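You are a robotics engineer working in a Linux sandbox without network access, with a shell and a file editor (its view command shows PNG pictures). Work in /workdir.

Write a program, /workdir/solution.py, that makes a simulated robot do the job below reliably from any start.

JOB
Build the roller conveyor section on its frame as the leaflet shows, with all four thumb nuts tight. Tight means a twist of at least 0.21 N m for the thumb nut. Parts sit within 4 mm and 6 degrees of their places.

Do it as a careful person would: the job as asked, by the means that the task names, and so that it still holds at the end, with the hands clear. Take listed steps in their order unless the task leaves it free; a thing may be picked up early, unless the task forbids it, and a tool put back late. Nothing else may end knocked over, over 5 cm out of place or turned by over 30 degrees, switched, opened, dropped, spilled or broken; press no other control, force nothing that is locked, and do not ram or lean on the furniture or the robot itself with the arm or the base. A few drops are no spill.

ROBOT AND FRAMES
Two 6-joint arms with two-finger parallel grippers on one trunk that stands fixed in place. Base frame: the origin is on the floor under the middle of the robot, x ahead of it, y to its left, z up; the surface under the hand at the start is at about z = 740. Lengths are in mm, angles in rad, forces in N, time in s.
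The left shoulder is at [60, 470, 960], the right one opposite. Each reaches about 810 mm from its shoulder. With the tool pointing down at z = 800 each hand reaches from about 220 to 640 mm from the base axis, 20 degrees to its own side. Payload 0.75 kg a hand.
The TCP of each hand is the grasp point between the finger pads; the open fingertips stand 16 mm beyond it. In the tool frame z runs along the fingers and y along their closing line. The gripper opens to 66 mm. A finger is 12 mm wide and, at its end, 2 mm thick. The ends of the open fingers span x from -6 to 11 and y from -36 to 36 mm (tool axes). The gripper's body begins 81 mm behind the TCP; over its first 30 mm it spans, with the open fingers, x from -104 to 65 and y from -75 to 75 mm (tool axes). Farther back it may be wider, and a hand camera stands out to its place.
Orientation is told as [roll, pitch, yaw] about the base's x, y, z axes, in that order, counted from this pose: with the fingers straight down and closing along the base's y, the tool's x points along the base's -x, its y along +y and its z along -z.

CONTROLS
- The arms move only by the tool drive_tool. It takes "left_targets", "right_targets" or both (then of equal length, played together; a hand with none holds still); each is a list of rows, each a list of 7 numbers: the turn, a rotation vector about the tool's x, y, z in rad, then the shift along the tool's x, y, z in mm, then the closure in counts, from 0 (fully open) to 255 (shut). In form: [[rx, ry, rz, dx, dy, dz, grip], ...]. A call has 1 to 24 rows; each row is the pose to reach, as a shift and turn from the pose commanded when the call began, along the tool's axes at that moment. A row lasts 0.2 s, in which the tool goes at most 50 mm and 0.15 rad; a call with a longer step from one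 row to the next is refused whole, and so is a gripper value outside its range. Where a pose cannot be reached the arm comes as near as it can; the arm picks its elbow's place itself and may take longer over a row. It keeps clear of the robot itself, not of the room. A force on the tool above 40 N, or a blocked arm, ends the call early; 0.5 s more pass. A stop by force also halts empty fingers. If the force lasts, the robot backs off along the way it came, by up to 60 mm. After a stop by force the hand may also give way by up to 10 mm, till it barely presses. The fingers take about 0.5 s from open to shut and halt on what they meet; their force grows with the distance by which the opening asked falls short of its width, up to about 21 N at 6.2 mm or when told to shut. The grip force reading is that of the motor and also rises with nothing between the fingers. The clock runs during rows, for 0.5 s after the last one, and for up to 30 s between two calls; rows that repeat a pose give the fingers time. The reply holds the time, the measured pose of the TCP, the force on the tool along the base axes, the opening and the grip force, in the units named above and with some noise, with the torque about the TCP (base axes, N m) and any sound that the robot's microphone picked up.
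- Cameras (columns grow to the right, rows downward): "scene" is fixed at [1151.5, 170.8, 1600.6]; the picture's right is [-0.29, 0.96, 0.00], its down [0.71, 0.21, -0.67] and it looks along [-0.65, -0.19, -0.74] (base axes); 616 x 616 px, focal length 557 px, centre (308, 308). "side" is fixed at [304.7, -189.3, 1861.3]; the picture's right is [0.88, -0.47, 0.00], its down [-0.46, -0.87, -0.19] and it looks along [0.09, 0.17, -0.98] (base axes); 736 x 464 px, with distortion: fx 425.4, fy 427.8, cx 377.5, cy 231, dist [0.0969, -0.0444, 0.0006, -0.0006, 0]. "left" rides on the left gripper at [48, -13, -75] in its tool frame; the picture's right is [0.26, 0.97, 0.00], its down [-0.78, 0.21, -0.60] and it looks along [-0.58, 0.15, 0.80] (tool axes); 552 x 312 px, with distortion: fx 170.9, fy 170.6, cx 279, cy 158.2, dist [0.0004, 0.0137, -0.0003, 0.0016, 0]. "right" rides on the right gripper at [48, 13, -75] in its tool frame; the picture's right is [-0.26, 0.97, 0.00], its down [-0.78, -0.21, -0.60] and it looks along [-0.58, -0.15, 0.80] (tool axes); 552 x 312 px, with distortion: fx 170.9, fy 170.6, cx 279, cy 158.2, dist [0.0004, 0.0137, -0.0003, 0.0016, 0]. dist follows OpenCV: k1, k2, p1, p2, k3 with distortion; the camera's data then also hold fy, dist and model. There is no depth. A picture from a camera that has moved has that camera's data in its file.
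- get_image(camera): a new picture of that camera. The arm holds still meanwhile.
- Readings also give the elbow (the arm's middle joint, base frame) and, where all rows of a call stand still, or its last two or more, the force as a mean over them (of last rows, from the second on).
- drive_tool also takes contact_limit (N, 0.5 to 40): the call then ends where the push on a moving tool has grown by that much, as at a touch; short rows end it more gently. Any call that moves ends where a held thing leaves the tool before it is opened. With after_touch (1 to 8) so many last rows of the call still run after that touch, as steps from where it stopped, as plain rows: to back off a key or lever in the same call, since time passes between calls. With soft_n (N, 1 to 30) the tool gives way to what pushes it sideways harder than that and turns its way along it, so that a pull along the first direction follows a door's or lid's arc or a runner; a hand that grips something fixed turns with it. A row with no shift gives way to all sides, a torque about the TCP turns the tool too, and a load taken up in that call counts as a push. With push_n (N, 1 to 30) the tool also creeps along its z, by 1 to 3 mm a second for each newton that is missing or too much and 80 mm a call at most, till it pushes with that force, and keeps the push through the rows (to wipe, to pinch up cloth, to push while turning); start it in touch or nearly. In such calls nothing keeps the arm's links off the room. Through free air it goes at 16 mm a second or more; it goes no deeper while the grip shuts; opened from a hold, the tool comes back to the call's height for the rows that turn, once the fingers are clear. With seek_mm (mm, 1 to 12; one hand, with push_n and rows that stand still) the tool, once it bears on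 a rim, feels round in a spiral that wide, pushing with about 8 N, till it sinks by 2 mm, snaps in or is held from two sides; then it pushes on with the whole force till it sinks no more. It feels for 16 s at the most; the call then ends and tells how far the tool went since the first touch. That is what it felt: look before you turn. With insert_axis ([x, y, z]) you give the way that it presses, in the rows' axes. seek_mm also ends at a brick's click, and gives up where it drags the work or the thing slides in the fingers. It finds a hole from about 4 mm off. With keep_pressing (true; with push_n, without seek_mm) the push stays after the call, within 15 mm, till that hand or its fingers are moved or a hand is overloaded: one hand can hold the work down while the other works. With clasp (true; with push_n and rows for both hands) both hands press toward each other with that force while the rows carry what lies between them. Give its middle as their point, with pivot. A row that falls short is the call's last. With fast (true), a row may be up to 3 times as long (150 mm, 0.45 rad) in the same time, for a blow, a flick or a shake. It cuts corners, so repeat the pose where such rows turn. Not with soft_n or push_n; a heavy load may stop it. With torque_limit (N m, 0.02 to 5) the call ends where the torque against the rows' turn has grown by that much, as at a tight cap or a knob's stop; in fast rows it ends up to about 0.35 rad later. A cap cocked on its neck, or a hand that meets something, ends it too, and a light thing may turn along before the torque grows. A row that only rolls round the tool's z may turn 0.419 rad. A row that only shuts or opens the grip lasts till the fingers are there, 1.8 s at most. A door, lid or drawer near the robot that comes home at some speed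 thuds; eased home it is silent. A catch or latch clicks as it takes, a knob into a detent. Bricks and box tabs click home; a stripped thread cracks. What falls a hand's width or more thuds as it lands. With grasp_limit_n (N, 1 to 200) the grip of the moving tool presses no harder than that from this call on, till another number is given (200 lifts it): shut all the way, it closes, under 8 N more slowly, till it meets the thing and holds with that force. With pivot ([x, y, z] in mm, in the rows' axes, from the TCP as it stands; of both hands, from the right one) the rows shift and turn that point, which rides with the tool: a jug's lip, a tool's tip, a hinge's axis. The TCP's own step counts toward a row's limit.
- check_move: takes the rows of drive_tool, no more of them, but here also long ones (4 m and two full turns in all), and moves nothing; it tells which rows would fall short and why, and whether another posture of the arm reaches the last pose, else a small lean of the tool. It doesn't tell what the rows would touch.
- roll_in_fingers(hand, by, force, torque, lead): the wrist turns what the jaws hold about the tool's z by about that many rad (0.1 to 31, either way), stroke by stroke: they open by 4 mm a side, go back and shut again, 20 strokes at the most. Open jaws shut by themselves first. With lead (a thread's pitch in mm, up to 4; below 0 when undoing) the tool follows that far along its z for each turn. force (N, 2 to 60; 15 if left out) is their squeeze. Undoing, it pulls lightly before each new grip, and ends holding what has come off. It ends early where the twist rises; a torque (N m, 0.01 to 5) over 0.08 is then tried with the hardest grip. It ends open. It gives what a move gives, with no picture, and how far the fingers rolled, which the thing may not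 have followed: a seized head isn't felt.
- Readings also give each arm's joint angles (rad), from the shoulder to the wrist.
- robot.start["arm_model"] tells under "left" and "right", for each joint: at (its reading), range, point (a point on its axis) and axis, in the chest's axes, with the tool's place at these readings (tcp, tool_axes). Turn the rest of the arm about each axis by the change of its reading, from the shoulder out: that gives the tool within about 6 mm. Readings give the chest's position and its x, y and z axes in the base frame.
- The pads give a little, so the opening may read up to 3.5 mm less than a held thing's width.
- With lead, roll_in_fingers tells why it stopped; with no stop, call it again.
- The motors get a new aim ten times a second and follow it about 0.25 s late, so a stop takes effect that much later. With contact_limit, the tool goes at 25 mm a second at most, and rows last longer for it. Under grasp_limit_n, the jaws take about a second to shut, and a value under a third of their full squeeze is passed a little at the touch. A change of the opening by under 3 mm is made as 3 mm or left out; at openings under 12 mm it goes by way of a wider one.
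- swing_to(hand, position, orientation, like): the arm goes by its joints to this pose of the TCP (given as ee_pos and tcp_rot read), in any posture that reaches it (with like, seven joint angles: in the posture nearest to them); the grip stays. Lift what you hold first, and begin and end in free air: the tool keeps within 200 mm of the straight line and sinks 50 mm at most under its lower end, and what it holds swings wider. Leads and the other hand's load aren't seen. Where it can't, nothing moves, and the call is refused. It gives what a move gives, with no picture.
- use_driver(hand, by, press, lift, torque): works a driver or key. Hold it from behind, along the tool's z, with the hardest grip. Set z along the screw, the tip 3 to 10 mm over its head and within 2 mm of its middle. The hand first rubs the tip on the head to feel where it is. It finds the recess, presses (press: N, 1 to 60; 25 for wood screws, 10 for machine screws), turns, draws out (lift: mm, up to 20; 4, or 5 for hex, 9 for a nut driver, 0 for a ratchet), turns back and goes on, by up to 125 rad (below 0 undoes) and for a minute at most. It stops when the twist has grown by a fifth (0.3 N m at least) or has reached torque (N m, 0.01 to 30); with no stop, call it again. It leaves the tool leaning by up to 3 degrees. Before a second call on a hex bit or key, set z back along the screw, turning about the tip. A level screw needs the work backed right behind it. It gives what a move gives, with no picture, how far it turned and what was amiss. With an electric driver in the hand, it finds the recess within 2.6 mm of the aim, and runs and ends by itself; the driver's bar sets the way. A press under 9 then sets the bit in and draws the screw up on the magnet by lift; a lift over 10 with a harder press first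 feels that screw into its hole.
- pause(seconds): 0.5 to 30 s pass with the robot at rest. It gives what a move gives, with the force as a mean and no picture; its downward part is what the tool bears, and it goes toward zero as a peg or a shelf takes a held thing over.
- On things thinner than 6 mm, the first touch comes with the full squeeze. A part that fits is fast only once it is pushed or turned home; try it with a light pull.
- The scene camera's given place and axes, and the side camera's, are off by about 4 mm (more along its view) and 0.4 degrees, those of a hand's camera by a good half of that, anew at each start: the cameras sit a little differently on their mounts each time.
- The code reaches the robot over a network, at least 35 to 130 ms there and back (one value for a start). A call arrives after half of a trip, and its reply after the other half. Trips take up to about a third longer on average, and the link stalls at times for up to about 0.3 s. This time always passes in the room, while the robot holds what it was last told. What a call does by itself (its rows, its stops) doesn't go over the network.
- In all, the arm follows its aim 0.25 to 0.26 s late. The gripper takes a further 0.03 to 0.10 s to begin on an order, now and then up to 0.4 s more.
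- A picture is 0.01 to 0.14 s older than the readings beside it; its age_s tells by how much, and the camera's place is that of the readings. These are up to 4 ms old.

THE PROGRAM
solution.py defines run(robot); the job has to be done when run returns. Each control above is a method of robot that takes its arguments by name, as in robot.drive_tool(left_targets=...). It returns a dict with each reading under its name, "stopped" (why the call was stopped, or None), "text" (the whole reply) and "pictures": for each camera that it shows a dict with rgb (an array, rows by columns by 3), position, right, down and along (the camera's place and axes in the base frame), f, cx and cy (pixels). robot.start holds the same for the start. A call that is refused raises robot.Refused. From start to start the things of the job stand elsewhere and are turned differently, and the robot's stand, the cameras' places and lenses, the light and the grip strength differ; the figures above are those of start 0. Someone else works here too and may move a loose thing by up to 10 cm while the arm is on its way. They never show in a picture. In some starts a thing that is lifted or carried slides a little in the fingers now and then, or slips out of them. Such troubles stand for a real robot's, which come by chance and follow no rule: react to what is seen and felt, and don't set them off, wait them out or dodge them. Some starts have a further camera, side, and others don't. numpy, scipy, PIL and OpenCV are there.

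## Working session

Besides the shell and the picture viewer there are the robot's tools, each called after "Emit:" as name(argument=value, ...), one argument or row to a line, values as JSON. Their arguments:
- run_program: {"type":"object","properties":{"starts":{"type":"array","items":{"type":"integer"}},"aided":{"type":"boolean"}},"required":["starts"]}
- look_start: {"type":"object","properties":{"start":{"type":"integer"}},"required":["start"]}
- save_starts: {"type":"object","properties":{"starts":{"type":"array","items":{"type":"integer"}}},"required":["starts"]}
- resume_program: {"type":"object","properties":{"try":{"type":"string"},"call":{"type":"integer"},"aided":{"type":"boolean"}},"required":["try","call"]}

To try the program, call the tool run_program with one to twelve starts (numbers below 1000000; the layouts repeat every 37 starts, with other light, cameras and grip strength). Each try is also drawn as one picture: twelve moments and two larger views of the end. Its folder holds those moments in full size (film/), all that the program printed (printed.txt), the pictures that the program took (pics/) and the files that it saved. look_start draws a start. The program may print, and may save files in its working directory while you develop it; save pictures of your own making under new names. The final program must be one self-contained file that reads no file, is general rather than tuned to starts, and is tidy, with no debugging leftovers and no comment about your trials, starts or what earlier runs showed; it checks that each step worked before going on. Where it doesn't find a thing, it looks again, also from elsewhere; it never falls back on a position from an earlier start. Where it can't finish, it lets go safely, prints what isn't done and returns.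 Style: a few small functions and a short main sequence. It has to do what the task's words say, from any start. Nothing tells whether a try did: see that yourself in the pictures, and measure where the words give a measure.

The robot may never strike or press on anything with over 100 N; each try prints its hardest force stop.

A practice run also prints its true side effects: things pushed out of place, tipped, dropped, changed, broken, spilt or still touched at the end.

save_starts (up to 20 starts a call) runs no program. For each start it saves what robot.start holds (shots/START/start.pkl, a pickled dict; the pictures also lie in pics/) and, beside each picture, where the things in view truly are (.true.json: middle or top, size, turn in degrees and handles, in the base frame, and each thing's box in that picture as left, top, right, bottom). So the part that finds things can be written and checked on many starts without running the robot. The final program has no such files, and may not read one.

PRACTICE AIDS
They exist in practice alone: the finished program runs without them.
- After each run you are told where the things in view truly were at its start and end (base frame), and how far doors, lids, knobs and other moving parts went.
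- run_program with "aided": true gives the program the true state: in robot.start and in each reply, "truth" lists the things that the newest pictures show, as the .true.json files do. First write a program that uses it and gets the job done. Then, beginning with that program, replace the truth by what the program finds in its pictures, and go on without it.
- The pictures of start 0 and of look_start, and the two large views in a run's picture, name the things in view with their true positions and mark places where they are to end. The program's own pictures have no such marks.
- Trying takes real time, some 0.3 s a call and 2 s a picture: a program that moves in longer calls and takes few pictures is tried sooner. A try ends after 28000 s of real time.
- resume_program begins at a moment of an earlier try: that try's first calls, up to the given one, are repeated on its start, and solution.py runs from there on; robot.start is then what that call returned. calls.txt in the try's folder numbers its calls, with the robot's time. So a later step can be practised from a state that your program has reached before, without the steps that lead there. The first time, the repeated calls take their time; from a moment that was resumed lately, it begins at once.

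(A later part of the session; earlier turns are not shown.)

```bash
cd /workdir; cat src/a_geom.py src/b_arm.py src/c_view.py
```

```text
"""Builds the roller conveyor section that the leaflet shows."""
import collections
import itertools

import cv2
import numpy as np
from scipy.spatial.transform import Rotation

TABLE = 740.0
DOWN = np.diag([-1.0, 1.0, -1.0, 1.0])      # fingers straight down, closing along y


LOG = CHECKPOINT = lambda *values: None


class Trouble(Exception):
    """A step did not go as planned."""


# ---------------------------------------------------------------- poses

def at(x=0.0, y=0.0, z=0.0):
    pose = np.eye(4)
    pose[:3, 3] = x, y, z
    return pose


def turn(axis, angle):
    i, j = (axis + 1) % 3, (axis + 2) % 3
    pose = np.eye(4)
    pose[i, i] = pose[j, j] = np.cos(angle)
    pose[j, i] = np.sin(angle)
    pose[i, j] = -pose[j, i]
    return pose


def flat(x, y, yaw, z=TABLE):
    return at(x, y, z) @ turn(2, yaw)


def yaw_of(pose):
    return np.arctan2(pose[1, 0], pose[0, 0])


def inverse(pose):
    result = np.eye(4)
    result[:3, :3] = pose[:3, :3].T
    result[:3, 3] = -pose[:3, :3].T @ pose[:3, 3]
    return result


def apply(pose, points):
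    return np.asarray(points) @ pose[:3, :3].T + pose[:3, 3]


def from_step(step):
    """The pose of a step, given as a rotation vector and a shift."""
    pose = at(*step[3:])
    pose[:3, :3] = cv2.Rodrigues(np.array(step[:3], float))[0]
    return pose


def step_between(first, second):
    pose = inverse(first) @ second
    return np.r_[Rotation.from_matrix(pose[:3, :3]).as_rotvec(), pose[:3, 3]]


def twists_in(pose, twists):
    """Small motions given in the base frame, as steps of that pose."""
    rotation, origin = pose[:3, :3], pose[:3, 3]
    return np.c_[twists[:, :3] @ rotation, (twists[:, 3:] + np.cross(twists[:, :3], origin)) @ rotation]


def twists_of(pose):
    """The six small motions about and along the axes of a pose, in the base frame."""
    return twists_in(inverse(pose), np.eye(6))


def wrapped(angle, period=2 * np.pi):
    return (angle + period / 2) % period - period / 2


def grid(*axes):
    return np.array(list(itertools.product(*axes)), float)


# ---------------------------------------------------------------- arms

LINKS = [(0, 0, 0), (0, 0, 0), (59.55, 0, 300), (0, 0, 300), (0, 0, 0), (0, 0, 0)]
JOINT_AXES = [2, 1, 1, 2, 1, 2]
HAND_LENGTH = 199.7
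JOINT_LOW = np.array([-2.9, -1.7, 0.42, -2.9, 0.2, -3.0])
JOINT_HIGH = np.array([2.9, 1.205, 3.0, 2.9, 2.15, 3.0])
JOINT_STRIDE = np.array([0.07, 0.07, 0.07, 0.11, 0.11, 0.13])
# Spread of an arm's unknown errors: joint zeros, sag, camera mount, shoulder mount.
ERROR_SPREAD = np.repeat([0.02, 0.05, 0.01, 0.004, 2.5, 0.005, 5.0], 3)
SAGGING = [1, 2, 4]
OPEN = 66.0
TRAVEL = 915.0


class Arm:
    """One arm. Poses are true ones: its calibrated errors and joint friction are allowed for."""

    def __init__(self, robot, name):
        self.robot, self.name = robot, name
        self.side = 1 if name == 'left' else -1
        self.shoulder = at(60, 470 * self.side, 960)
        self.signs = np.array([-self.side, 1, 1, -self.side, 1, -self.side])
        self.errors = np.zeros(len(ERROR_SPREAD))
        self.way = np.zeros(6)
        self.extra_lag = np.zeros((2, 6))
        self.opening = OPEN
        self.held = self.grip = None      # the part in the hand, and its pose in the tool's axes
        self.parked = False
        self.astray = 0.0                 # after a stop: the share of a miss that is put down to the commanded pose
        self.read(robot.start)
        self.commanded = self.chain(self.joints)[-1]
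        self.mount = inverse(self.commanded) @ camera_pose(robot.start['pictures'][name])

    def chain(self, joints):
        """Ideal poses of the six joints and of the tool."""
        poses = [self.shoulder]
        for link, axis, angle in zip(LINKS, JOINT_AXES, joints * self.signs):
            poses.append(poses[-1] @ at(*link) @ turn(axis, angle))
        return poses[1:] + [poses[-1] @ at(z=HAND_LENGTH)]

    def joint_twists(self, chain):
        return np.array([sign * np.r_[pose[:3, axis], np.cross(pose[:3, 3], pose[:3, axis])]
                         for pose, axis, sign in zip(chain, JOINT_AXES, self.signs)])

    @staticmethod
    def load(joints):
        """Rough share of the arm's weight that the three pitching joints bear."""
        _, lift, elbow, roll, wrist, _ = joints
        sine, cosine = np.sin(lift + elbow), np.cos(lift + elbow)
        hand = sine * np.cos(wrist) + cosine * np.cos(roll) * np.sin(wrist)
        forearm = 0.975 * sine + 0.175 * hand
        return np.array([0.131 * np.cos(lift) + 0.66 * np.sin(lift) + 0.4 * forearm, forearm,
                         cosine * np.sin(wrist) + sine * np.cos(roll) * np.cos(wrist)])

    def bend(self, joints):
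        return self.errors[:6] + (self.errors[6:9] * self.load(joints.T).T) @ np.eye(6)[SAGGING]

    def base(self):
        return self.shoulder @ from_step(self.errors[15:]) @ inverse(self.shoulder)

    @property
    def pose(self):
        return self.base() @ self.chain(self.joints + self.bend(self.joints))[-1]

    def eye(self, tool):
        return tool @ self.mount @ from_step(self.errors[9:15])

    def camera(self, joints):
        """The camera's pose at these readings, and how it moves with each of the arm's errors."""
        chain = [self.base() @ pose for pose in self.chain(joints + self.bend(joints))]
        camera, turns = self.eye(chain[-1]), self.joint_twists(chain)
        return camera, np.vstack([turns, turns[SAGGING] * self.load(joints)[:, None],
                                  twists_of(camera), twists_of(self.shoulder)])

    def solve_all(self, poses):
        """The joint readings that put the tool at each of some poses, and which of these are in reach."""
        local = inverse(self.base() @ self.shoulder) @ poses
        x, y, z = (local[:, :3, 3] - HAND_LENGTH * local[:, :3, 2]).T
        upper, lower, crook = np.hypot(59.55, 300), 300, np.arctan2(59.55, 300)
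        cosine = np.clip((x * x + y * y + z * z - upper ** 2 - lower ** 2) / (2 * upper * lower), -1, 1)
        swing, fold = np.arctan2(y, x), np.arccos(cosine)
        lift = np.arctan2(np.hypot(x, y), z) - np.arctan2(lower * np.sin(fold), upper + lower * cosine)
        wrist = Rotation.from_euler('zy', -np.c_[swing, lift + fold]).as_matrix() @ local[:, :3, :3]
        joints = self.signs * np.c_[swing, lift - crook, fold + crook, np.arctan2(wrist[:, 1, 2], wrist[:, 0, 2]),
                                    np.arccos(np.clip(wrist[:, 2, 2], -1, 1)), np.arctan2(wrist[:, 2, 1], -wrist[:, 2, 0])]
        joints -= self.bend(joints - self.errors[:6])
        return joints, ((joints > JOINT_LOW) & (joints < JOINT_HIGH)).all(1)

    def solve(self, pose):
        """Joint readings that put the tool at a pose; None if it is out of reach."""
        joints, in_reach = self.solve_all(pose[None])
        return joints[0] if in_reach[0] else None

    def read(self, reply):
        """Takes in a reply. The tool's position is read more finely than the joints, so both count."""
        joints = np.delete(np.array(reply[self.name + '_joint angles'], float), 2)
        chain = self.chain(joints)
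        told = at(*reply[self.name + '_ee_pos'])
        told[:3, :3] = Rotation.from_euler('xyz', reply[self.name + '_tcp_rot']).as_matrix()
        weight = np.repeat([0.5, 0.01], 3)
        slope = twists_in(chain[-1], self.joint_twists(chain)) * weight
        miss = step_between(chain[-1], told @ DOWN) * weight
        self.joints = joints + np.linalg.solve(slope @ slope.T + np.eye(6), slope @ miss)
        self.width = reply[self.name + '_gripper_width']
        self.twist = -chain[-1][:3, 2] @ reply[self.name + '_moment']

    def lag(self, joints):
        """How far each joint comes to rest from its aim when it has last moved in self.way; if 0, midway between."""
        shoulder = self.load(joints)[0]
        rising, falling = self.extra_lag + np.array([[-3.4, -4.5 + 10 * shoulder, -3.5, -4.2, -4.8, -5.3],
                                                     [3.4, 13 + 40 * shoulder, 14, 3.8, 4.6, 5.3]]) / 1000
        return (rising + falling) / 2 + self.way * (rising - falling) / 2

    def aims(self, path, start=None):
        """The poses to command so that the joints follow a path from where they are, or from a start."""
        aims, last, self.way = [], self.joints if start is None else start, np.zeros(6)
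        for joints in path:
            moves = abs(joints - last) > 5e-4
            self.way = np.where(moves, np.sign(joints - last), self.way)
            last = np.where(moves, joints, last)
            aims.append(self.chain(joints - self.lag(joints))[-1])
        return aims

    def rows(self, aims):
        closure = float(np.clip(255 * (1 - self.opening / OPEN), 0, 255))
        return {self.name + '_targets': [[*map(float, step_between(self.commanded, aim)), closure] for aim in aims]}

    def arrive(self, reply, aim):
        self.read(reply)
        self.commanded = aim
        if reply['stopped']:
            self.lose_aim()

    def drive(self, aims, **options):
        """One call of the drive. Tells why it was stopped, if it was."""
        reply = self.robot.drive_tool(**self.rows(aims), **options)
        self.arrive(reply, aims[-1])
        return reply['stopped']

    def play(self, aims):
        """Commands the poses, in rows short enough to be taken."""
        steps = []
        for first, second in zip([self.commanded] + aims, aims):
            step = step_between(first, second)
            count = int(max(np.linalg.norm(step[:3]) / 0.14, np.linalg.norm(step[3:]) / 48)) + 1
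            steps += [first @ from_step(step * (k + 1) / count) for k in range(count)]
        for first in range(0, len(steps), 24):
            stopped = self.drive(steps[first:first + 24])
            if stopped:
                raise Trouble(f'the {self.name} arm was stopped: {stopped}')

    def lose_aim(self):
        self.commanded, self.astray = self.chain(self.joints)[-1], 0.7

    def eased(self, path):
        """A joint path with points put in wherever a joint would have to hurry."""
        points = []
        for first, second in zip([self.joints] + path, path):
            count = int(max(abs(second - first) / JOINT_STRIDE)) + 1
            points += [first + (second - first) * (k + 1) / count for k in range(count)]
        return points

    def follow(self, path, learn=True):
        """Moves along a joint path; in free air the miss at its end tells the friction."""
        aims = self.aims(self.eased(path))
        self.play(aims + aims[-1:])
        if learn and self.astray:
            self.commanded = self.commanded @ from_step(self.astray * step_between(self.chain(path[-1])[-1], self.chain(self.joints)[-1]))
            self.astray *= 0.6
        elif learn:
            miss = np.clip(self.joints - path[-1], -0.01, 0.01)
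            self.extra_lag[(self.way < 0).astype(int), range(6)] += 0.25 * miss * abs(self.way)
            self.extra_lag = np.clip(self.extra_lag, -0.02, 0.02)

    def reach(self, pose):
        joints = self.solve(pose)
        if joints is None:
            raise Trouble(f'the {self.name} arm cannot reach {pose[:3, 3].round()}')
        return joints

    def line(self, pose, stride=20.0):
        """The joint path that takes the wrist straight to where it belongs for a pose."""
        wrist, end = self.pose @ at(z=-HAND_LENGTH), self.reach(pose)
        step = step_between(wrist, pose @ at(z=-HAND_LENGTH))
        count = int(max(np.linalg.norm(step[3:]), 250 * np.linalg.norm(step[:3])) / stride) + 1
        path = [self.solve(wrist @ from_step(step * k / count) @ at(z=HAND_LENGTH)) for k in range(1, count)]
        return [joints for joints in path if joints is not None] + [end]

    def move(self, pose, stride=20.0, learn=True):
        self.follow(self.line(pose, stride), learn)

    def settle(self, pose, within=0.6):
        """Corrects till the tool is at the pose, asking less each time; a turn counts by what it does 100 mm away, height by a third."""
        for tolerance in within * np.array([1, 1, 1, 1.1, 1.3, 1.5, 1.8, 2.2, 2.7]):
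            tilt, miss = step_between(self.pose, pose)[:3], (pose - self.pose)[:3, 3] * [1, 1, 1 / 3]
            if max(100 * np.linalg.norm(tilt), np.linalg.norm(miss)) < tolerance:
                break
            self.follow([self.reach(pose)])
        else:
            LOG('unsettled', self.name, step_between(self.pose, pose), self.joints, self.astray)

    def set_fingers(self, opening):
        self.opening = opening
        self.play(self.aims([self.joints]) * 3)

    def relax(self):
        """Takes the pressure off whatever the hand bears on."""
        self.follow([self.joints], learn=False)

    def seek(self):
        """Presses down and feels round for a way in."""
        self.drive([self.commanded] * 2, push_n=8, seek_mm=4, insert_axis=(-self.pose[2, :3]).tolist())
        self.lose_aim()

    @property
    def wrist(self):
        """How far the hand is rolled about its z."""
        return self.signs[5] * self.joints[5]

    def roll(self, angle, **options):
        """Rolls the hand about its z. Tells why it was stopped, if it was."""
        count = int(abs(angle) / 0.4) + 1
        return self.drive([self.commanded @ turn(2, angle * (k + 1) / count) for k in range(count)], **options)

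    def raised(self, pose, height):
        """The pose at another height, drawn towards the shoulder as far as is needed to reach it with ease."""
        pose = at(z=height - pose[2, 3]) @ pose
        inward = np.r_[(self.shoulder - pose)[:2, 3], 0]
        for share in np.arange(0, 0.5, 0.005):
            joints = self.solve(at(*share * inward) @ pose)
            if joints is not None and joints[2] > 0.7:
                return at(*share * inward) @ pose
        return pose

    def rise(self):
        if self.pose[2, 3] < TRAVEL - 15:
            self.move(self.raised(self.pose, TRAVEL))
        if self.astray:
            self.swing(np.clip(self.joints, JOINT_LOW, JOINT_HIGH))

    def travel(self, pose):
        """Goes to a pose by way of the height at which nothing stands."""
        self.rise()
        over = self.raised(pose, max(TRAVEL, pose[2, 3]))
        self.follow(self.line(over) if self.held else [self.reach(over)])
        if pose[2, 3] < TRAVEL:
            self.move(pose)
        self.parked = False

    def swing(self, joints):
        """Lets the robot find its own way to a posture, which also fixes the commanded pose anew."""
        aim = self.chain(joints)[-1]
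        orientation = Rotation.from_matrix((aim @ DOWN)[:3, :3]).as_euler('xyz')
        self.read(self.robot.swing_to(hand=self.name, position=aim[:3, 3].tolist(), orientation=orientation.tolist(),
                                      like=np.insert(joints, 2, 0).tolist()))
        self.commanded, self.astray = aim, 0.0

    def park(self):
        """Swings the hand out of the way."""
        self.rise()
        self.swing(self.reach(at(300, 480 * self.side, 1030) @ DOWN))
        self.parked = True


# ---------------------------------------------------------------- pictures and edge fitting

Fit = collections.namedtuple('Fit', 'pose information share count')


def camera_pose(picture):
    left, _, right = np.linalg.svd(np.array([picture['right'], picture['down'], picture['along']]).T)
    pose = at(*picture['position'])
    pose[:3, :3] = left @ right
    return pose


def sample(image, pixels):
    pixels = pixels.astype(np.float32)
    return cv2.remap(image, pixels[..., 0], pixels[..., 1], cv2.INTER_LINEAR, borderMode=cv2.BORDER_REPLICATE)


class View:
    """A picture with its camera; `usable` leaves out the border and the hand's own fingers."""

    def __init__(self, picture, pose):
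        self.pose = pose
        self.rgb = picture['rgb'].astype(np.float32)
        self.light = 255 * (self.rgb / 255) ** 1.8
        self.focal = np.array([picture['f'], picture.get('fy', picture['f'])])
        self.centre = np.array([picture['cx'], picture['cy']]) - 0.5
        self.lens = picture.get('dist', np.zeros(5))
        self.usable = np.pad(np.ones(np.subtract(self.rgb.shape[:2], 8), np.float32), 4)

    def pixels(self, points):
        """Where points, given in the camera's axes, show in the picture."""
        k1, k2, p1, p2, k3 = self.lens
        depth = np.maximum(points[..., 2], 1e-3)
        x, y = points[..., 0] / depth, points[..., 1] / depth
        r2 = np.minimum(x * x + y * y, 5)
        gain = 1 + r2 * (k1 + r2 * (k2 + r2 * k3))
        return np.stack([x * gain + 2 * p1 * x * y + p2 * (r2 + 2 * x * x),
                         y * gain + p1 * (r2 + 2 * y * y) + 2 * p2 * x * y], -1) * self.focal + self.centre

    def project(self, points):
        return self.pixels(apply(inverse(self.pose), points))

    def sees(self, pixels):
        return sample(self.usable, pixels.reshape(1, -1, 2) if pixels.ndim < 3 else pixels).reshape(pixels.shape[:-1]) > 0.99

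    def outline(self, pose, edges):
        """Pixels and normals of the edge points of a thing at a pose in the camera's axes, and which are in view."""
        points = apply(pose, edges[:, :3])
        pixels = self.pixels(points)
        along = self.pixels(points + 0.5 * edges[:, 3:] @ pose[:3, :3].T) - pixels
        length = np.linalg.norm(along, axis=1) + 1e-9
        seen = self.sees(pixels) & (length * points[:, 2] > 0.12 * self.focal[0])
        return pixels, along[:, ::-1] * [-1, 1] / length[:, None], seen

    def nearest_edges(self, pixels, normals, reach):
        """Offset along each normal to the likeliest edge, and that edge's contrast."""
        offsets = np.arange(-reach - 1, reach + 1.01, 0.5)
        line = pixels[:, None] + offsets[None, :, None] * normals[:, None]
        along = (normals[:, ::-1] * [1, -1])[:, None]
        profile = sum(sample(self.light, line + k * along) for k in (-0.8, 0, 0.8)) / 3
        slope = np.linalg.norm(profile[:, 2:] - profile[:, :-2], axis=2)
        inner, offsets = slope[:, 1:-1], offsets[2:-2]
        peaks = (inner >= slope[:, :-2]) & (inner > slope[:, 2:]) & (inner > 0.35 * slope.max(1, keepdims=True))
        score = np.minimum(inner, 40) * peaks * np.exp(-0.5 * (offsets / (0.6 * reach)) ** 2)
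        best = score.argmax(1)
        before, peak, after = (slope[range(len(best)), best + k] for k in range(3))
        shift = 0.25 * (before - after) / np.minimum(before - 2 * peak + after, -1e-6)
        return offsets[best] + shift, peak * (score.max(1) > 0)

    def coloured(self, colour):
        return colour(*np.moveaxis(self.rgb, 2, 0)).astype(np.float32)

    def best_match(self, poses, edges, blur, marks=()):
        """Of many poses in the camera's axes, the one at which a thing's edges and coloured marks suit the picture."""
        image = cv2.GaussianBlur(self.light, (0, 0), 0.7 * blur)
        gx, gy = cv2.Sobel(image, -1, 1, 0) / 8, cv2.Sobel(image, -1, 0, 1) / 8
        field = np.dstack([(gx * gx - gy * gy).sum(2), (2 * gx * gy).sum(2)])
        field *= (self.usable / ((gx * gx + gy * gy).sum(2) + 150))[..., None]
        field, scores = cv2.GaussianBlur(field, (0, 0), blur), []
        edges = edges[::len(edges) // 150 + 1]
        marks = [(spots, cv2.GaussianBlur(self.coloured(colour), (0, 0), 1) * self.usable) for spots, colour in marks if len(spots)]
        for batch in np.array_split(poses, len(poses) // 2000 + 1):
            turns = batch[:, :3, :3].transpose(0, 2, 1)
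            points = edges[:, :3] @ turns + batch[:, None, :3, 3]
            pixels = self.pixels(points)
            dx, dy = np.moveaxis(self.pixels(points + edges[:, 3:] @ turns) - pixels, -1, 0)
            doubled = np.stack([dy * dy - dx * dx, -2 * dx * dy], -1) / (dx * dx + dy * dy + 1e-9)[..., None]
            scores.append((sample(field, pixels) * doubled).sum(2).mean(1) + 0.5 * sum(
                sample(chart, self.pixels(spots @ turns + batch[:, None, :3, 3])).mean(1) for spots, chart in marks))
        return poses[np.concatenate(scores).argmax()]

    def fit(self, pose, edges_at, spread, reaches=(5, 4, 3, 2.5, 2, 2)):
        """Fits a thing's pose in the camera's axes to the edges in the picture.

        edges_at(pose) gives the thing's unhidden edge points, spread how far each of its six motions may
        go (or an information matrix). Returns the pose, its information matrix, and the share and number of edge points that match.
        """
        start, prior = pose, spread if np.ndim(spread) == 2 else np.diag(np.array(spread, float) ** -2)
        nudges = [from_step(step) for step in np.diag(np.repeat([1e-4, 1e-2], 3))]
        for reach in reaches:
            edges = edges_at(pose)
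            pixels, normals, seen = self.outline(pose, edges) if len(edges) else ([], [], [])
            if sum(seen) < 10:
                return start, prior, 0.0, 0
            points, pixels, normals = edges[seen, :3], pixels[seen], normals[seen]
            offsets, contrast = self.nearest_edges(pixels, normals, reach)
            slopes = np.array([((self.pixels(apply(pose @ nudge, points)) - pixels) * normals).sum(1)
                               for nudge in nudges]).T / np.repeat([1e-4, 1e-2], 3)
            trust, step, gone = 4 * np.clip(contrast / 25, 0, 1) * (contrast > 7), np.zeros(6), step_between(start, pose)
            for _ in range(6):
                weights = trust / (1 + ((offsets - slopes @ step) * 5 / reach) ** 2) ** 2
                information = slopes.T @ (weights[:, None] * slopes) + prior
                step = np.linalg.solve(information, slopes.T @ (weights * offsets) - prior @ gone)
            pose = pose @ from_step(step)
        matches = (abs(offsets - slopes @ step) < 0.8) & (contrast > 7)
        return Fit(pose, information, matches.mean(), int(matches.sum()))
```

```bash
cd /workdir; cat src/k_fit.py src/l_job.py src/m_main.py
```

```text
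# ---------------------------------------------------------------- fitting parts to the frame

TIGHT = 0.21              # N m
LEAD = 1.25 / (2 * np.pi)      # how far a nut advances for each rad
STARTED = 6.4             # how far above its seat a nut is after its first stroke
ON_STUD = 8.7             # how far above its seat a nut reads when it is pressed on the top of its stud
STROKE = 2.8              # how far the wrist rolls to either side


def over_seat(cell, arm, seat, height):
    return at(z=height) @ cell.frame.pose @ seat @ inverse(arm.grip)


def off_seat(cell, arm, seat):
    """The held part's offset from a seat."""
    return (arm.pose @ arm.grip - cell.frame.pose @ seat)[:3, 3]


def line_up(cell, arm, seat):
    """Brings the held part to just above where it will meet the frame."""
    height = arm.held.entry + 8
    arm.move(over_seat(cell, arm, seat, height + 14), stride=8)
    see_held(cell, arm)
    arm.move(over_seat(cell, arm, seat, height), stride=8)
    arm.settle(over_seat(cell, arm, seat, height), 0.7)
    LOG('line', off_seat(cell, arm, seat), arm.joints[2])


def lower_into(cell, arm, seat):
    """Lowers the held part by stages and feels round where it catches. Tells whether it went home."""
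    entry = arm.held.entry
    line_up(cell, arm, seat)
    for height in np.linspace(entry - 8, -5, int(entry / 10) + 1):
        arm.move(over_seat(cell, arm, seat, height), stride=3, learn=False)
        LOG('lower', height, off_seat(cell, arm, seat))
        if off_seat(cell, arm, seat)[2] > max(height + 6, 2.5):
            arm.seek()
            LOG('seek', off_seat(cell, arm, seat))
            break
    x, y, z = off_seat(cell, arm, seat)
    return np.hypot(x, y) < 5 and z < 3 and holds(arm, arm.held.size[1])


def turned_as_held(cell, arm, seat):
    return seat @ turn(2, yaw_of(inverse(cell.frame.pose @ seat) @ arm.pose @ arm.grip))


def centre_on_nut(cell, arm, seat, height):
    """Brings the open fingers round the nut; if they have risen off it, from above."""
    seat = turned_as_held(cell, arm, seat)
    if off_seat(cell, arm, seat)[2] > height + 9:
        arm.settle(over_seat(cell, arm, seat, height + 22), 0.9)
    arm.settle(over_seat(cell, arm, seat, height), 0.9)


def touch_stud(cell, arm, seat, aim):
    """Lifts the held nut and sets it down aside from its stud's axis by (x, y). Returns its offset from the seat.

    The hand always comes in from the same side, so that the joints' friction leads it astray alike each time.
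    """
    x, y, z = off_seat(cell, arm, seat)
    run_up, high = aim - 6 * arm.chain(arm.joints)[0][:2, 1], max(z, 16)
    way = [at(x, y, z), at(x, y, high), at(*run_up, high), at(*run_up, high), at(*(run_up + aim) / 2, high)]
    path = [arm.reach(shift @ over_seat(cell, arm, seat, 0)) for shift in way + [at(*aim, z) for z in (16, 13, 10, 7, 4, 2, 2)]]
    arm.play(arm.aims(path[1:], path[0]))
    LOG('touch', aim, off_seat(cell, arm, seat))
    return off_seat(cell, arm, seat)


def gauge_nut(cell, arm, seat, aim):
    """The camera tells in which direction the held nut is, and a touch on the stud how far. Returns how the touch strayed."""
    touch, nut = touch_stud(cell, arm, seat, aim), arm.pose @ arm.grip
    sight = (nut @ at(z=7.5) - arm.eye(arm.pose))[:3, 3]
    arm.grip = inverse(arm.pose) @ at(*sight / sight[2] * (ON_STUD - touch[2])) @ nut
    return touch[:2] - aim


def check_grip(arm, within):
    if np.linalg.norm(step_between(grip_of(arm.held), arm.grip) * [40, 40, 0, 1, 1, 0.6]) > within:
        raise Trouble('the thumb nut has slid too far in the fingers')


def catches_thread(cell, arm, seat):
    """Turns the pressed nut by a stroke. Tells whether the thread drew the hand down."""
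    before = off_seat(cell, arm, seat)
    if arm.roll(STROKE - arm.wrist):
        raise Trouble('the hand was disturbed as it started a thumb nut')
    LOG('catch', before, off_seat(cell, arm, seat))
    return before[2] - off_seat(cell, arm, seat)[2] > 0.9 * LEAD * STROKE


def set_on_stud(cell, arm, seat):
    """Feels the stud's top with the held nut, tries the likeliest places till it sinks, and starts it. Tells whether it did."""
    arm.roll(-STROKE - arm.wrist)
    seat = turned_as_held(cell, arm, seat)
    line_up(cell, arm, seat)
    check_grip(arm, 8)
    drift = np.mean([gauge_nut(cell, arm, seat, aside * arm.pose[:2, 1]) for aside in (5.5, -5.5)], 0)
    LOG('gauged', step_between(grip_of(arm.held), arm.grip), arm.pose[:2, 0], drift)
    check_grip(arm, 4)
    spots, top = grid(steps(5, 0.5), steps(5, 0.5)), ON_STUD
    chance = np.exp(-(spots ** 2).sum(1) / 6)
    for _ in range(16):
        spot = spots[chance.argmax()]
        touch = touch_stud(cell, arm, seat, spot - drift)
        if abs(touch[2] - top) > 1.3:
            return touch[2] < top and catches_thread(cell, arm, seat)
        chance *= 1 - 0.9 * np.exp(-((spots - touch[:2]) ** 2).sum(1) / 1.5)
        drift += 0.3 * (touch[:2] - spot)
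        top += 0.3 * (touch[2] - top)
    return False


def take_anew(cell, arm, seat):
    """Opens the fingers, rolls the hand back and takes the nut again. Where the stud has drawn the hand tells where the frame is."""
    nut = arm.held
    arm.grip = grip_of(nut)
    cell.set_frame(at(*0.6 * off_seat(cell, arm, seat)[:2]) @ cell.frame.pose)
    arm.relax()
    arm.set_fingers(nut.size[1] + 12)
    arm.roll(-STROKE - arm.wrist)
    centre_on_nut(cell, arm, seat, nut.seat[2, 3] - seat[2, 3])
    arm.set_fingers(0)


def turn_nut(arm, seat, angle, **options):
    """Turns the held nut on and keeps count of its height. Tells whether the twist stopped the hand."""
    nut, start = arm.held, arm.wrist
    stopped = arm.roll(angle, **options)
    nut.seat = at(z=max(nut.seat[2, 3] - seat[2, 3] - LEAD * (arm.wrist - start), 0)) @ seat
    if stopped and 'torque' not in stopped or not holds(arm, nut.size[1]):
        raise Trouble('the hand was disturbed as it turned a thumb nut')
    return bool(stopped)


def run_down(cell, arm, seat):
    """Spins the started nut, stroke by stroke, till it is nearly on the bar. Returns the twist that reads when it runs free."""
    idle = [0.0]
    while (free := (arm.held.seat[2, 3] - seat[2, 3]) / LEAD - 1) > 0.2:
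        take_anew(cell, arm, seat)
        if turn_nut(arm, seat, min(free, 2 * STROKE), torque_limit=0.15):
            break
        idle.append(arm.twist)
        LOG('stroke', arm.held.seat[2, 3] - seat[2, 3], arm.twist, arm.width, off_seat(cell, arm, seat))
    return np.median(idle)


def tighten(cell, arm, seat):
    """Runs the held nut down, then turns it on by ever smaller steps till the twist is well over what is asked."""
    idle, twists = run_down(cell, arm, seat), [0.0]
    while len(twists) < 50 and np.mean(twists[-3:]) < 1.6 * TIGHT:
        if arm.wrist > STROKE - 0.1:
            take_anew(cell, arm, seat)
        turn_nut(arm, seat, np.clip(0.6 * (1.6 * TIGHT - twists[-1]), 0.04, 0.2))
        twists.append(arm.twist - idle)
    LOG('tighten', np.array(twists), idle, arm.wrist)
    if np.mean(twists[-3:]) < 1.15 * TIGHT:
        raise Trouble('a thumb nut does not get tight')
    arm.held.seat, arm.held.needs_turning = seat, False


def put_in_frame(cell, arm, seat):
    """Puts the held part into its seat; where it catches, lifts it and lines it up anew."""
    part = arm.held
    part.bound_for = at(z=STARTED * part.needs_turning) @ seat
    for _ in range(4):
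        spin = best_spin(cell, arm, part, cell.frame.pose @ seat, arm.grip)[1]
        if spin is None:
            raise Trouble(f'the {part.name} sits too far askew in the fingers')
        arm.travel(arm.raised(over_seat(cell, arm, seat @ spin, 0), TABLE + seat[2, 3] + part.pinch + part.entry + 45))
        if (set_on_stud if part.needs_turning else lower_into)(cell, arm, seat @ spin):
            part.seat = part.bound_for
            return
        arm.move(at(z=part.entry + 15 - off_seat(cell, arm, seat)[2]) @ arm.pose, stride=5, learn=False)
        cell.sight_frame(arm, 4)
    raise Trouble(f'the {part.name} does not go into its place')


def leave_in_frame(cell, arm):
    """Lets go of a part and looks whether it lies in its seat."""
    part = arm.held
    let_go(arm, best_opening(cell, arm, part, arm.pose))
    arm.opening = OPEN
    if not cell.check_seats([part]):
        raise Trouble(f'the {part.name} does not lie in its place')


# ---------------------------------------------------------------- the job

EASY, AWKWARD = 4, 12     # costs of a carry


def slot(number):
    return at(0, SLOTS[number - 1], 40)


# What goes where, in the leaflet's order; a roller for a far slot may change hands in a nearer one.
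STEPS = ([(SteelRoller, 'slot 5', slot(5), slot(3))] + [(SteelRoller, f'slot {k}', slot(k), None) for k in (3, 2, 1)]
         + [(BrakeRoller, 'slot 6', slot(6), slot(4)), (BrakeRoller, 'slot 4', slot(4), None)]
         + [(EndStop, 'its channel', at(0, CHANNEL, 51), None)]
         + [(Bar, name, at(x, 0, 56) @ turn(2, np.pi / 2), None) for name, x in (('the near rail', -STUD_X), ('the far rail', STUD_X))]
         + [(Nut, f'the stud at {x:+.0f}, {y:+.0f}', at(x, y, 72.5), None)
            for x, y in grid([-STUD_X, STUD_X], [-STUD_Y, STUD_Y])[[0, 2, 1, 3]]])


def occupant(cell, seat):
    return next((part for part in cell.parts if part.seat is not None and np.allclose(part.seat[:2], seat[:2])), None)


def nut_is_ready(cell, nut, arm):
    """Whether a nut lies clear of where the frame will go, and handy for an arm."""
    return arm.side * nut.place[1] > 300 and best_spin(cell, arm, nut, nut.pose, grip_of(nut))[0] < 3


def nut_places(cell, nut, arm):
    """Bare places for a nut: the best ones beside an arm, and the best ones between the arms."""
    inland = cv2.erode(cell.bare.reshape(-1, 141).astype(np.uint8), np.ones((7, 7)), borderValue=0).ravel() > 0
    spots = cell.CHART[inland] + [0, 0, nut.rest]
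    room = np.min([thing.distance(spots) for thing in cell.things if thing is not nut], 0)
    stretches = [np.hypot(*(spots - other.shoulder[:3, 3]).T[:2]) for other in cell.arms]
    beside = abs(stretches[cell.arms.index(arm)] - 380) / 5 + abs(spots[:, 1]) / 20 + 1000 * (arm.side * spots[:, 1] < 330)
    between = np.max(stretches, 0) / 5
    return [[at(*spot) for spot in spots[np.argsort(cost - np.minimum(room, 70))[:3]]] for cost in (beside, between)]


def ready_nuts(cell, due):
    """Lays each nut beside the arm that will fit it. Till they are due, those behind the frame may stay."""
    hands = [cell.arms[int(seat[1, 3] < 0)] for kind, _, seat, _ in STEPS if kind is Nut and not occupant(cell, seat)]
    nuts = sorted(cell.loose(Nut), key=lambda nut: nut.place[1])
    for nut, arm in sorted(zip(nuts, sorted(hands, key=lambda arm: arm.side)), key=lambda pair: -pair[0].place[1] * pair[1].side):
        if (due or nut.place[0] < cell.home[0, 3] + RAIL_OUTSIDE + 20) and not nut_is_ready(cell, nut, arm):
            beside, between = nut_places(cell, nut, arm)
            if not move_part(cell, nut, beside, 8):
                if arm.side * nut.place[1] < 0:
                    move_part(cell, nut, between)
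                move_part(cell, nut, beside)


def plan_fit(cell, part, seat, station):
    """The best way to carry a part to a seat if the frame stood at a station: cost, arm and grip."""
    pose = cell.frame.pose
    cell.set_frame(station)
    plan = plan_carry(cell, part, part.pose, station @ seat, isinstance(part, Nut))
    cell.set_frame(pose)
    return plan


def best_station(cell, part, seat):
    """The cost of fitting a part, and where the frame should stand for it; None if it may stay."""
    best = plan_fit(cell, part, seat, cell.frame.pose)[0], None
    if best[0] > EASY:
        x = max(cell.table_edge + 75, 385)
        clear = [y for y in steps(120, 6) if way_is_clear(cell, flat(x, y, 0))]
        for y in {min(clear, key=lambda y: abs(y - wish)) for wish in (0, -45, 45, -90, 90) if clear}:
            cost = plan_fit(cell, part, seat, flat(x, y, 0))[0] + 1.5 + abs(y) / 90
            if cost < best[0]:
                best = cost, flat(x, y, 0)
    return best


def make_room(cell, part):
    """Moves the roller that crowds another to an empty cradle."""
    crowding = [other for other in cell.loose(Roller) if other is not part and other.distance(part.place[None])[0] < 45]
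    empty = [pose for pose in cell.cradles if all(other.distance(pose[None, :3, 3])[0] > 15 for other in cell.loose())]
    empty = [pose for pose in empty if part.distance(pose[None, :3, 3])[0] > 60]
    if crowding and empty:
        move_part(cell, min(crowding, key=lambda other: other.place[0]), sorted(empty, key=lambda pose: pose[0, 3]))


def fit_part(cell, kind, seat, halfway):
    """Brings a part of a kind to a seat, sliding the frame nearer first if that helps."""
    part = occupant(cell, seat) or halfway is not None and occupant(cell, halfway)
    if not part:
        part = min(cell.loose(kind), key=lambda part: part.distance((cell.frame.pose @ seat)[None, :3, 3])[0]
                   + 1000 * (kind is Nut and part.place[1] * seat[1, 3] < 0))
    cost, station = best_station(cell, part, seat)
    if cost > AWKWARD and part.seat is None and halfway is not None:
        return fit_part(cell, kind, halfway, None)
    if cost > AWKWARD and isinstance(part, Roller) and part.seat is None:
        make_room(cell, part)
        cost, station = best_station(cell, part, seat)
    if station is not None:
        slide_frame(cell, station, 2)
    cost, arm, grip = plan_fit(cell, part, seat, cell.frame.pose)
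    if not arm:
        raise Trouble(f'no arm can bring the {part.name} to its place')
    LOG('FIT', part.name, seat[:2, 3], arm.name, '%.1f' % cost, np.degrees(np.arcsin(grip[2, 0])), grip[:3, 3])
    if part is occupant(cell, seat):
        take(cell, arm, part, grip)
    else:
        pick(cell, arm, part, grip)
        put_in_frame(cell, arm, seat)
    if part.needs_turning:
        tighten(cell, arm, seat)
    leave_in_frame(cell, arm)


def left_to_do(cell):
    return [step for step in STEPS if not occupant(cell, step[2]) or occupant(cell, step[2]).needs_turning]


def build(cell):
    while left_to_do(cell):
        kind, _, seat, halfway = left_to_do(cell)[0]
        ready_nuts(cell, kind is Nut)
        fit_part(cell, kind, seat, halfway)
        CHECKPOINT(cell)
    put_frame_back(cell)
    if not cell.check_seats(cell.parts):
        raise Trouble('a part has left its place')


def put_frame_back(cell):
    if cell.home is not None and np.linalg.norm(cell.frame.place - cell.home[:3, 3]) > 20:
        slide_frame(cell, cell.home, 12)


def give_back(cell, arm):
    """Takes the held part back to where it came from."""
    pose, seat, _ = arm.held.origin
    if seat is None:
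        put_down(cell, arm, pose)
    else:
        put_in_frame(cell, arm, seat)
        leave_in_frame(cell, arm)


def lower_back(arm):
    """For a part that sits too badly to be placed: the hand returns to where it took it and lowers it gently."""
    _, arm.held.seat, tool = arm.held.origin
    arm.travel(arm.raised(tool, tool[2, 3] + 50))
    arm.move(tool, stride=5, learn=False)
    let_go(arm, arm.held.size[1] + PLAYS[1])


def free_hands(cell):
    """Puts back or lets go of whatever the hands hold, and moves them out of the way."""
    for arm in cell.arms:
        part = arm.held
        if part and part.seat is None:
            if not holds(arm, part.size[1]):
                part.seat = part.bound_for
            elif not attempt(cell, lambda _: give_back(cell, arm)) and arm.held:
                lower_back(arm)
        if arm.held or arm.opening == 0:
            let_go(arm, min(arm.width + 12, OPEN))
    for arm in cell.arms:
        arm.park()


def attempt(cell, *actions):
    """Does one thing after another. Tells whether all went well."""
    try:
        for action in actions:
            action(cell)
    except (Trouble, cell.robot.Refused) as trouble:
        print('Setback:', trouble)
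        LOG('TROUBLE', trouble)
        return False
    return True


def run(robot):
    finish(Cell(robot))


def finish(cell):
    setbacks = collections.Counter()
    while not attempt(cell, free_hands, Cell.explore, build, free_hands):
        setbacks[len(left_to_do(cell))] += 1
        if max(setbacks.values()) == 5:
            attempt(cell, free_hands, put_frame_back, free_hands)
            print('Not done:', '; '.join(f'{kind.name} to {place}' for kind, place, _, _ in left_to_do(cell)))
            return
```

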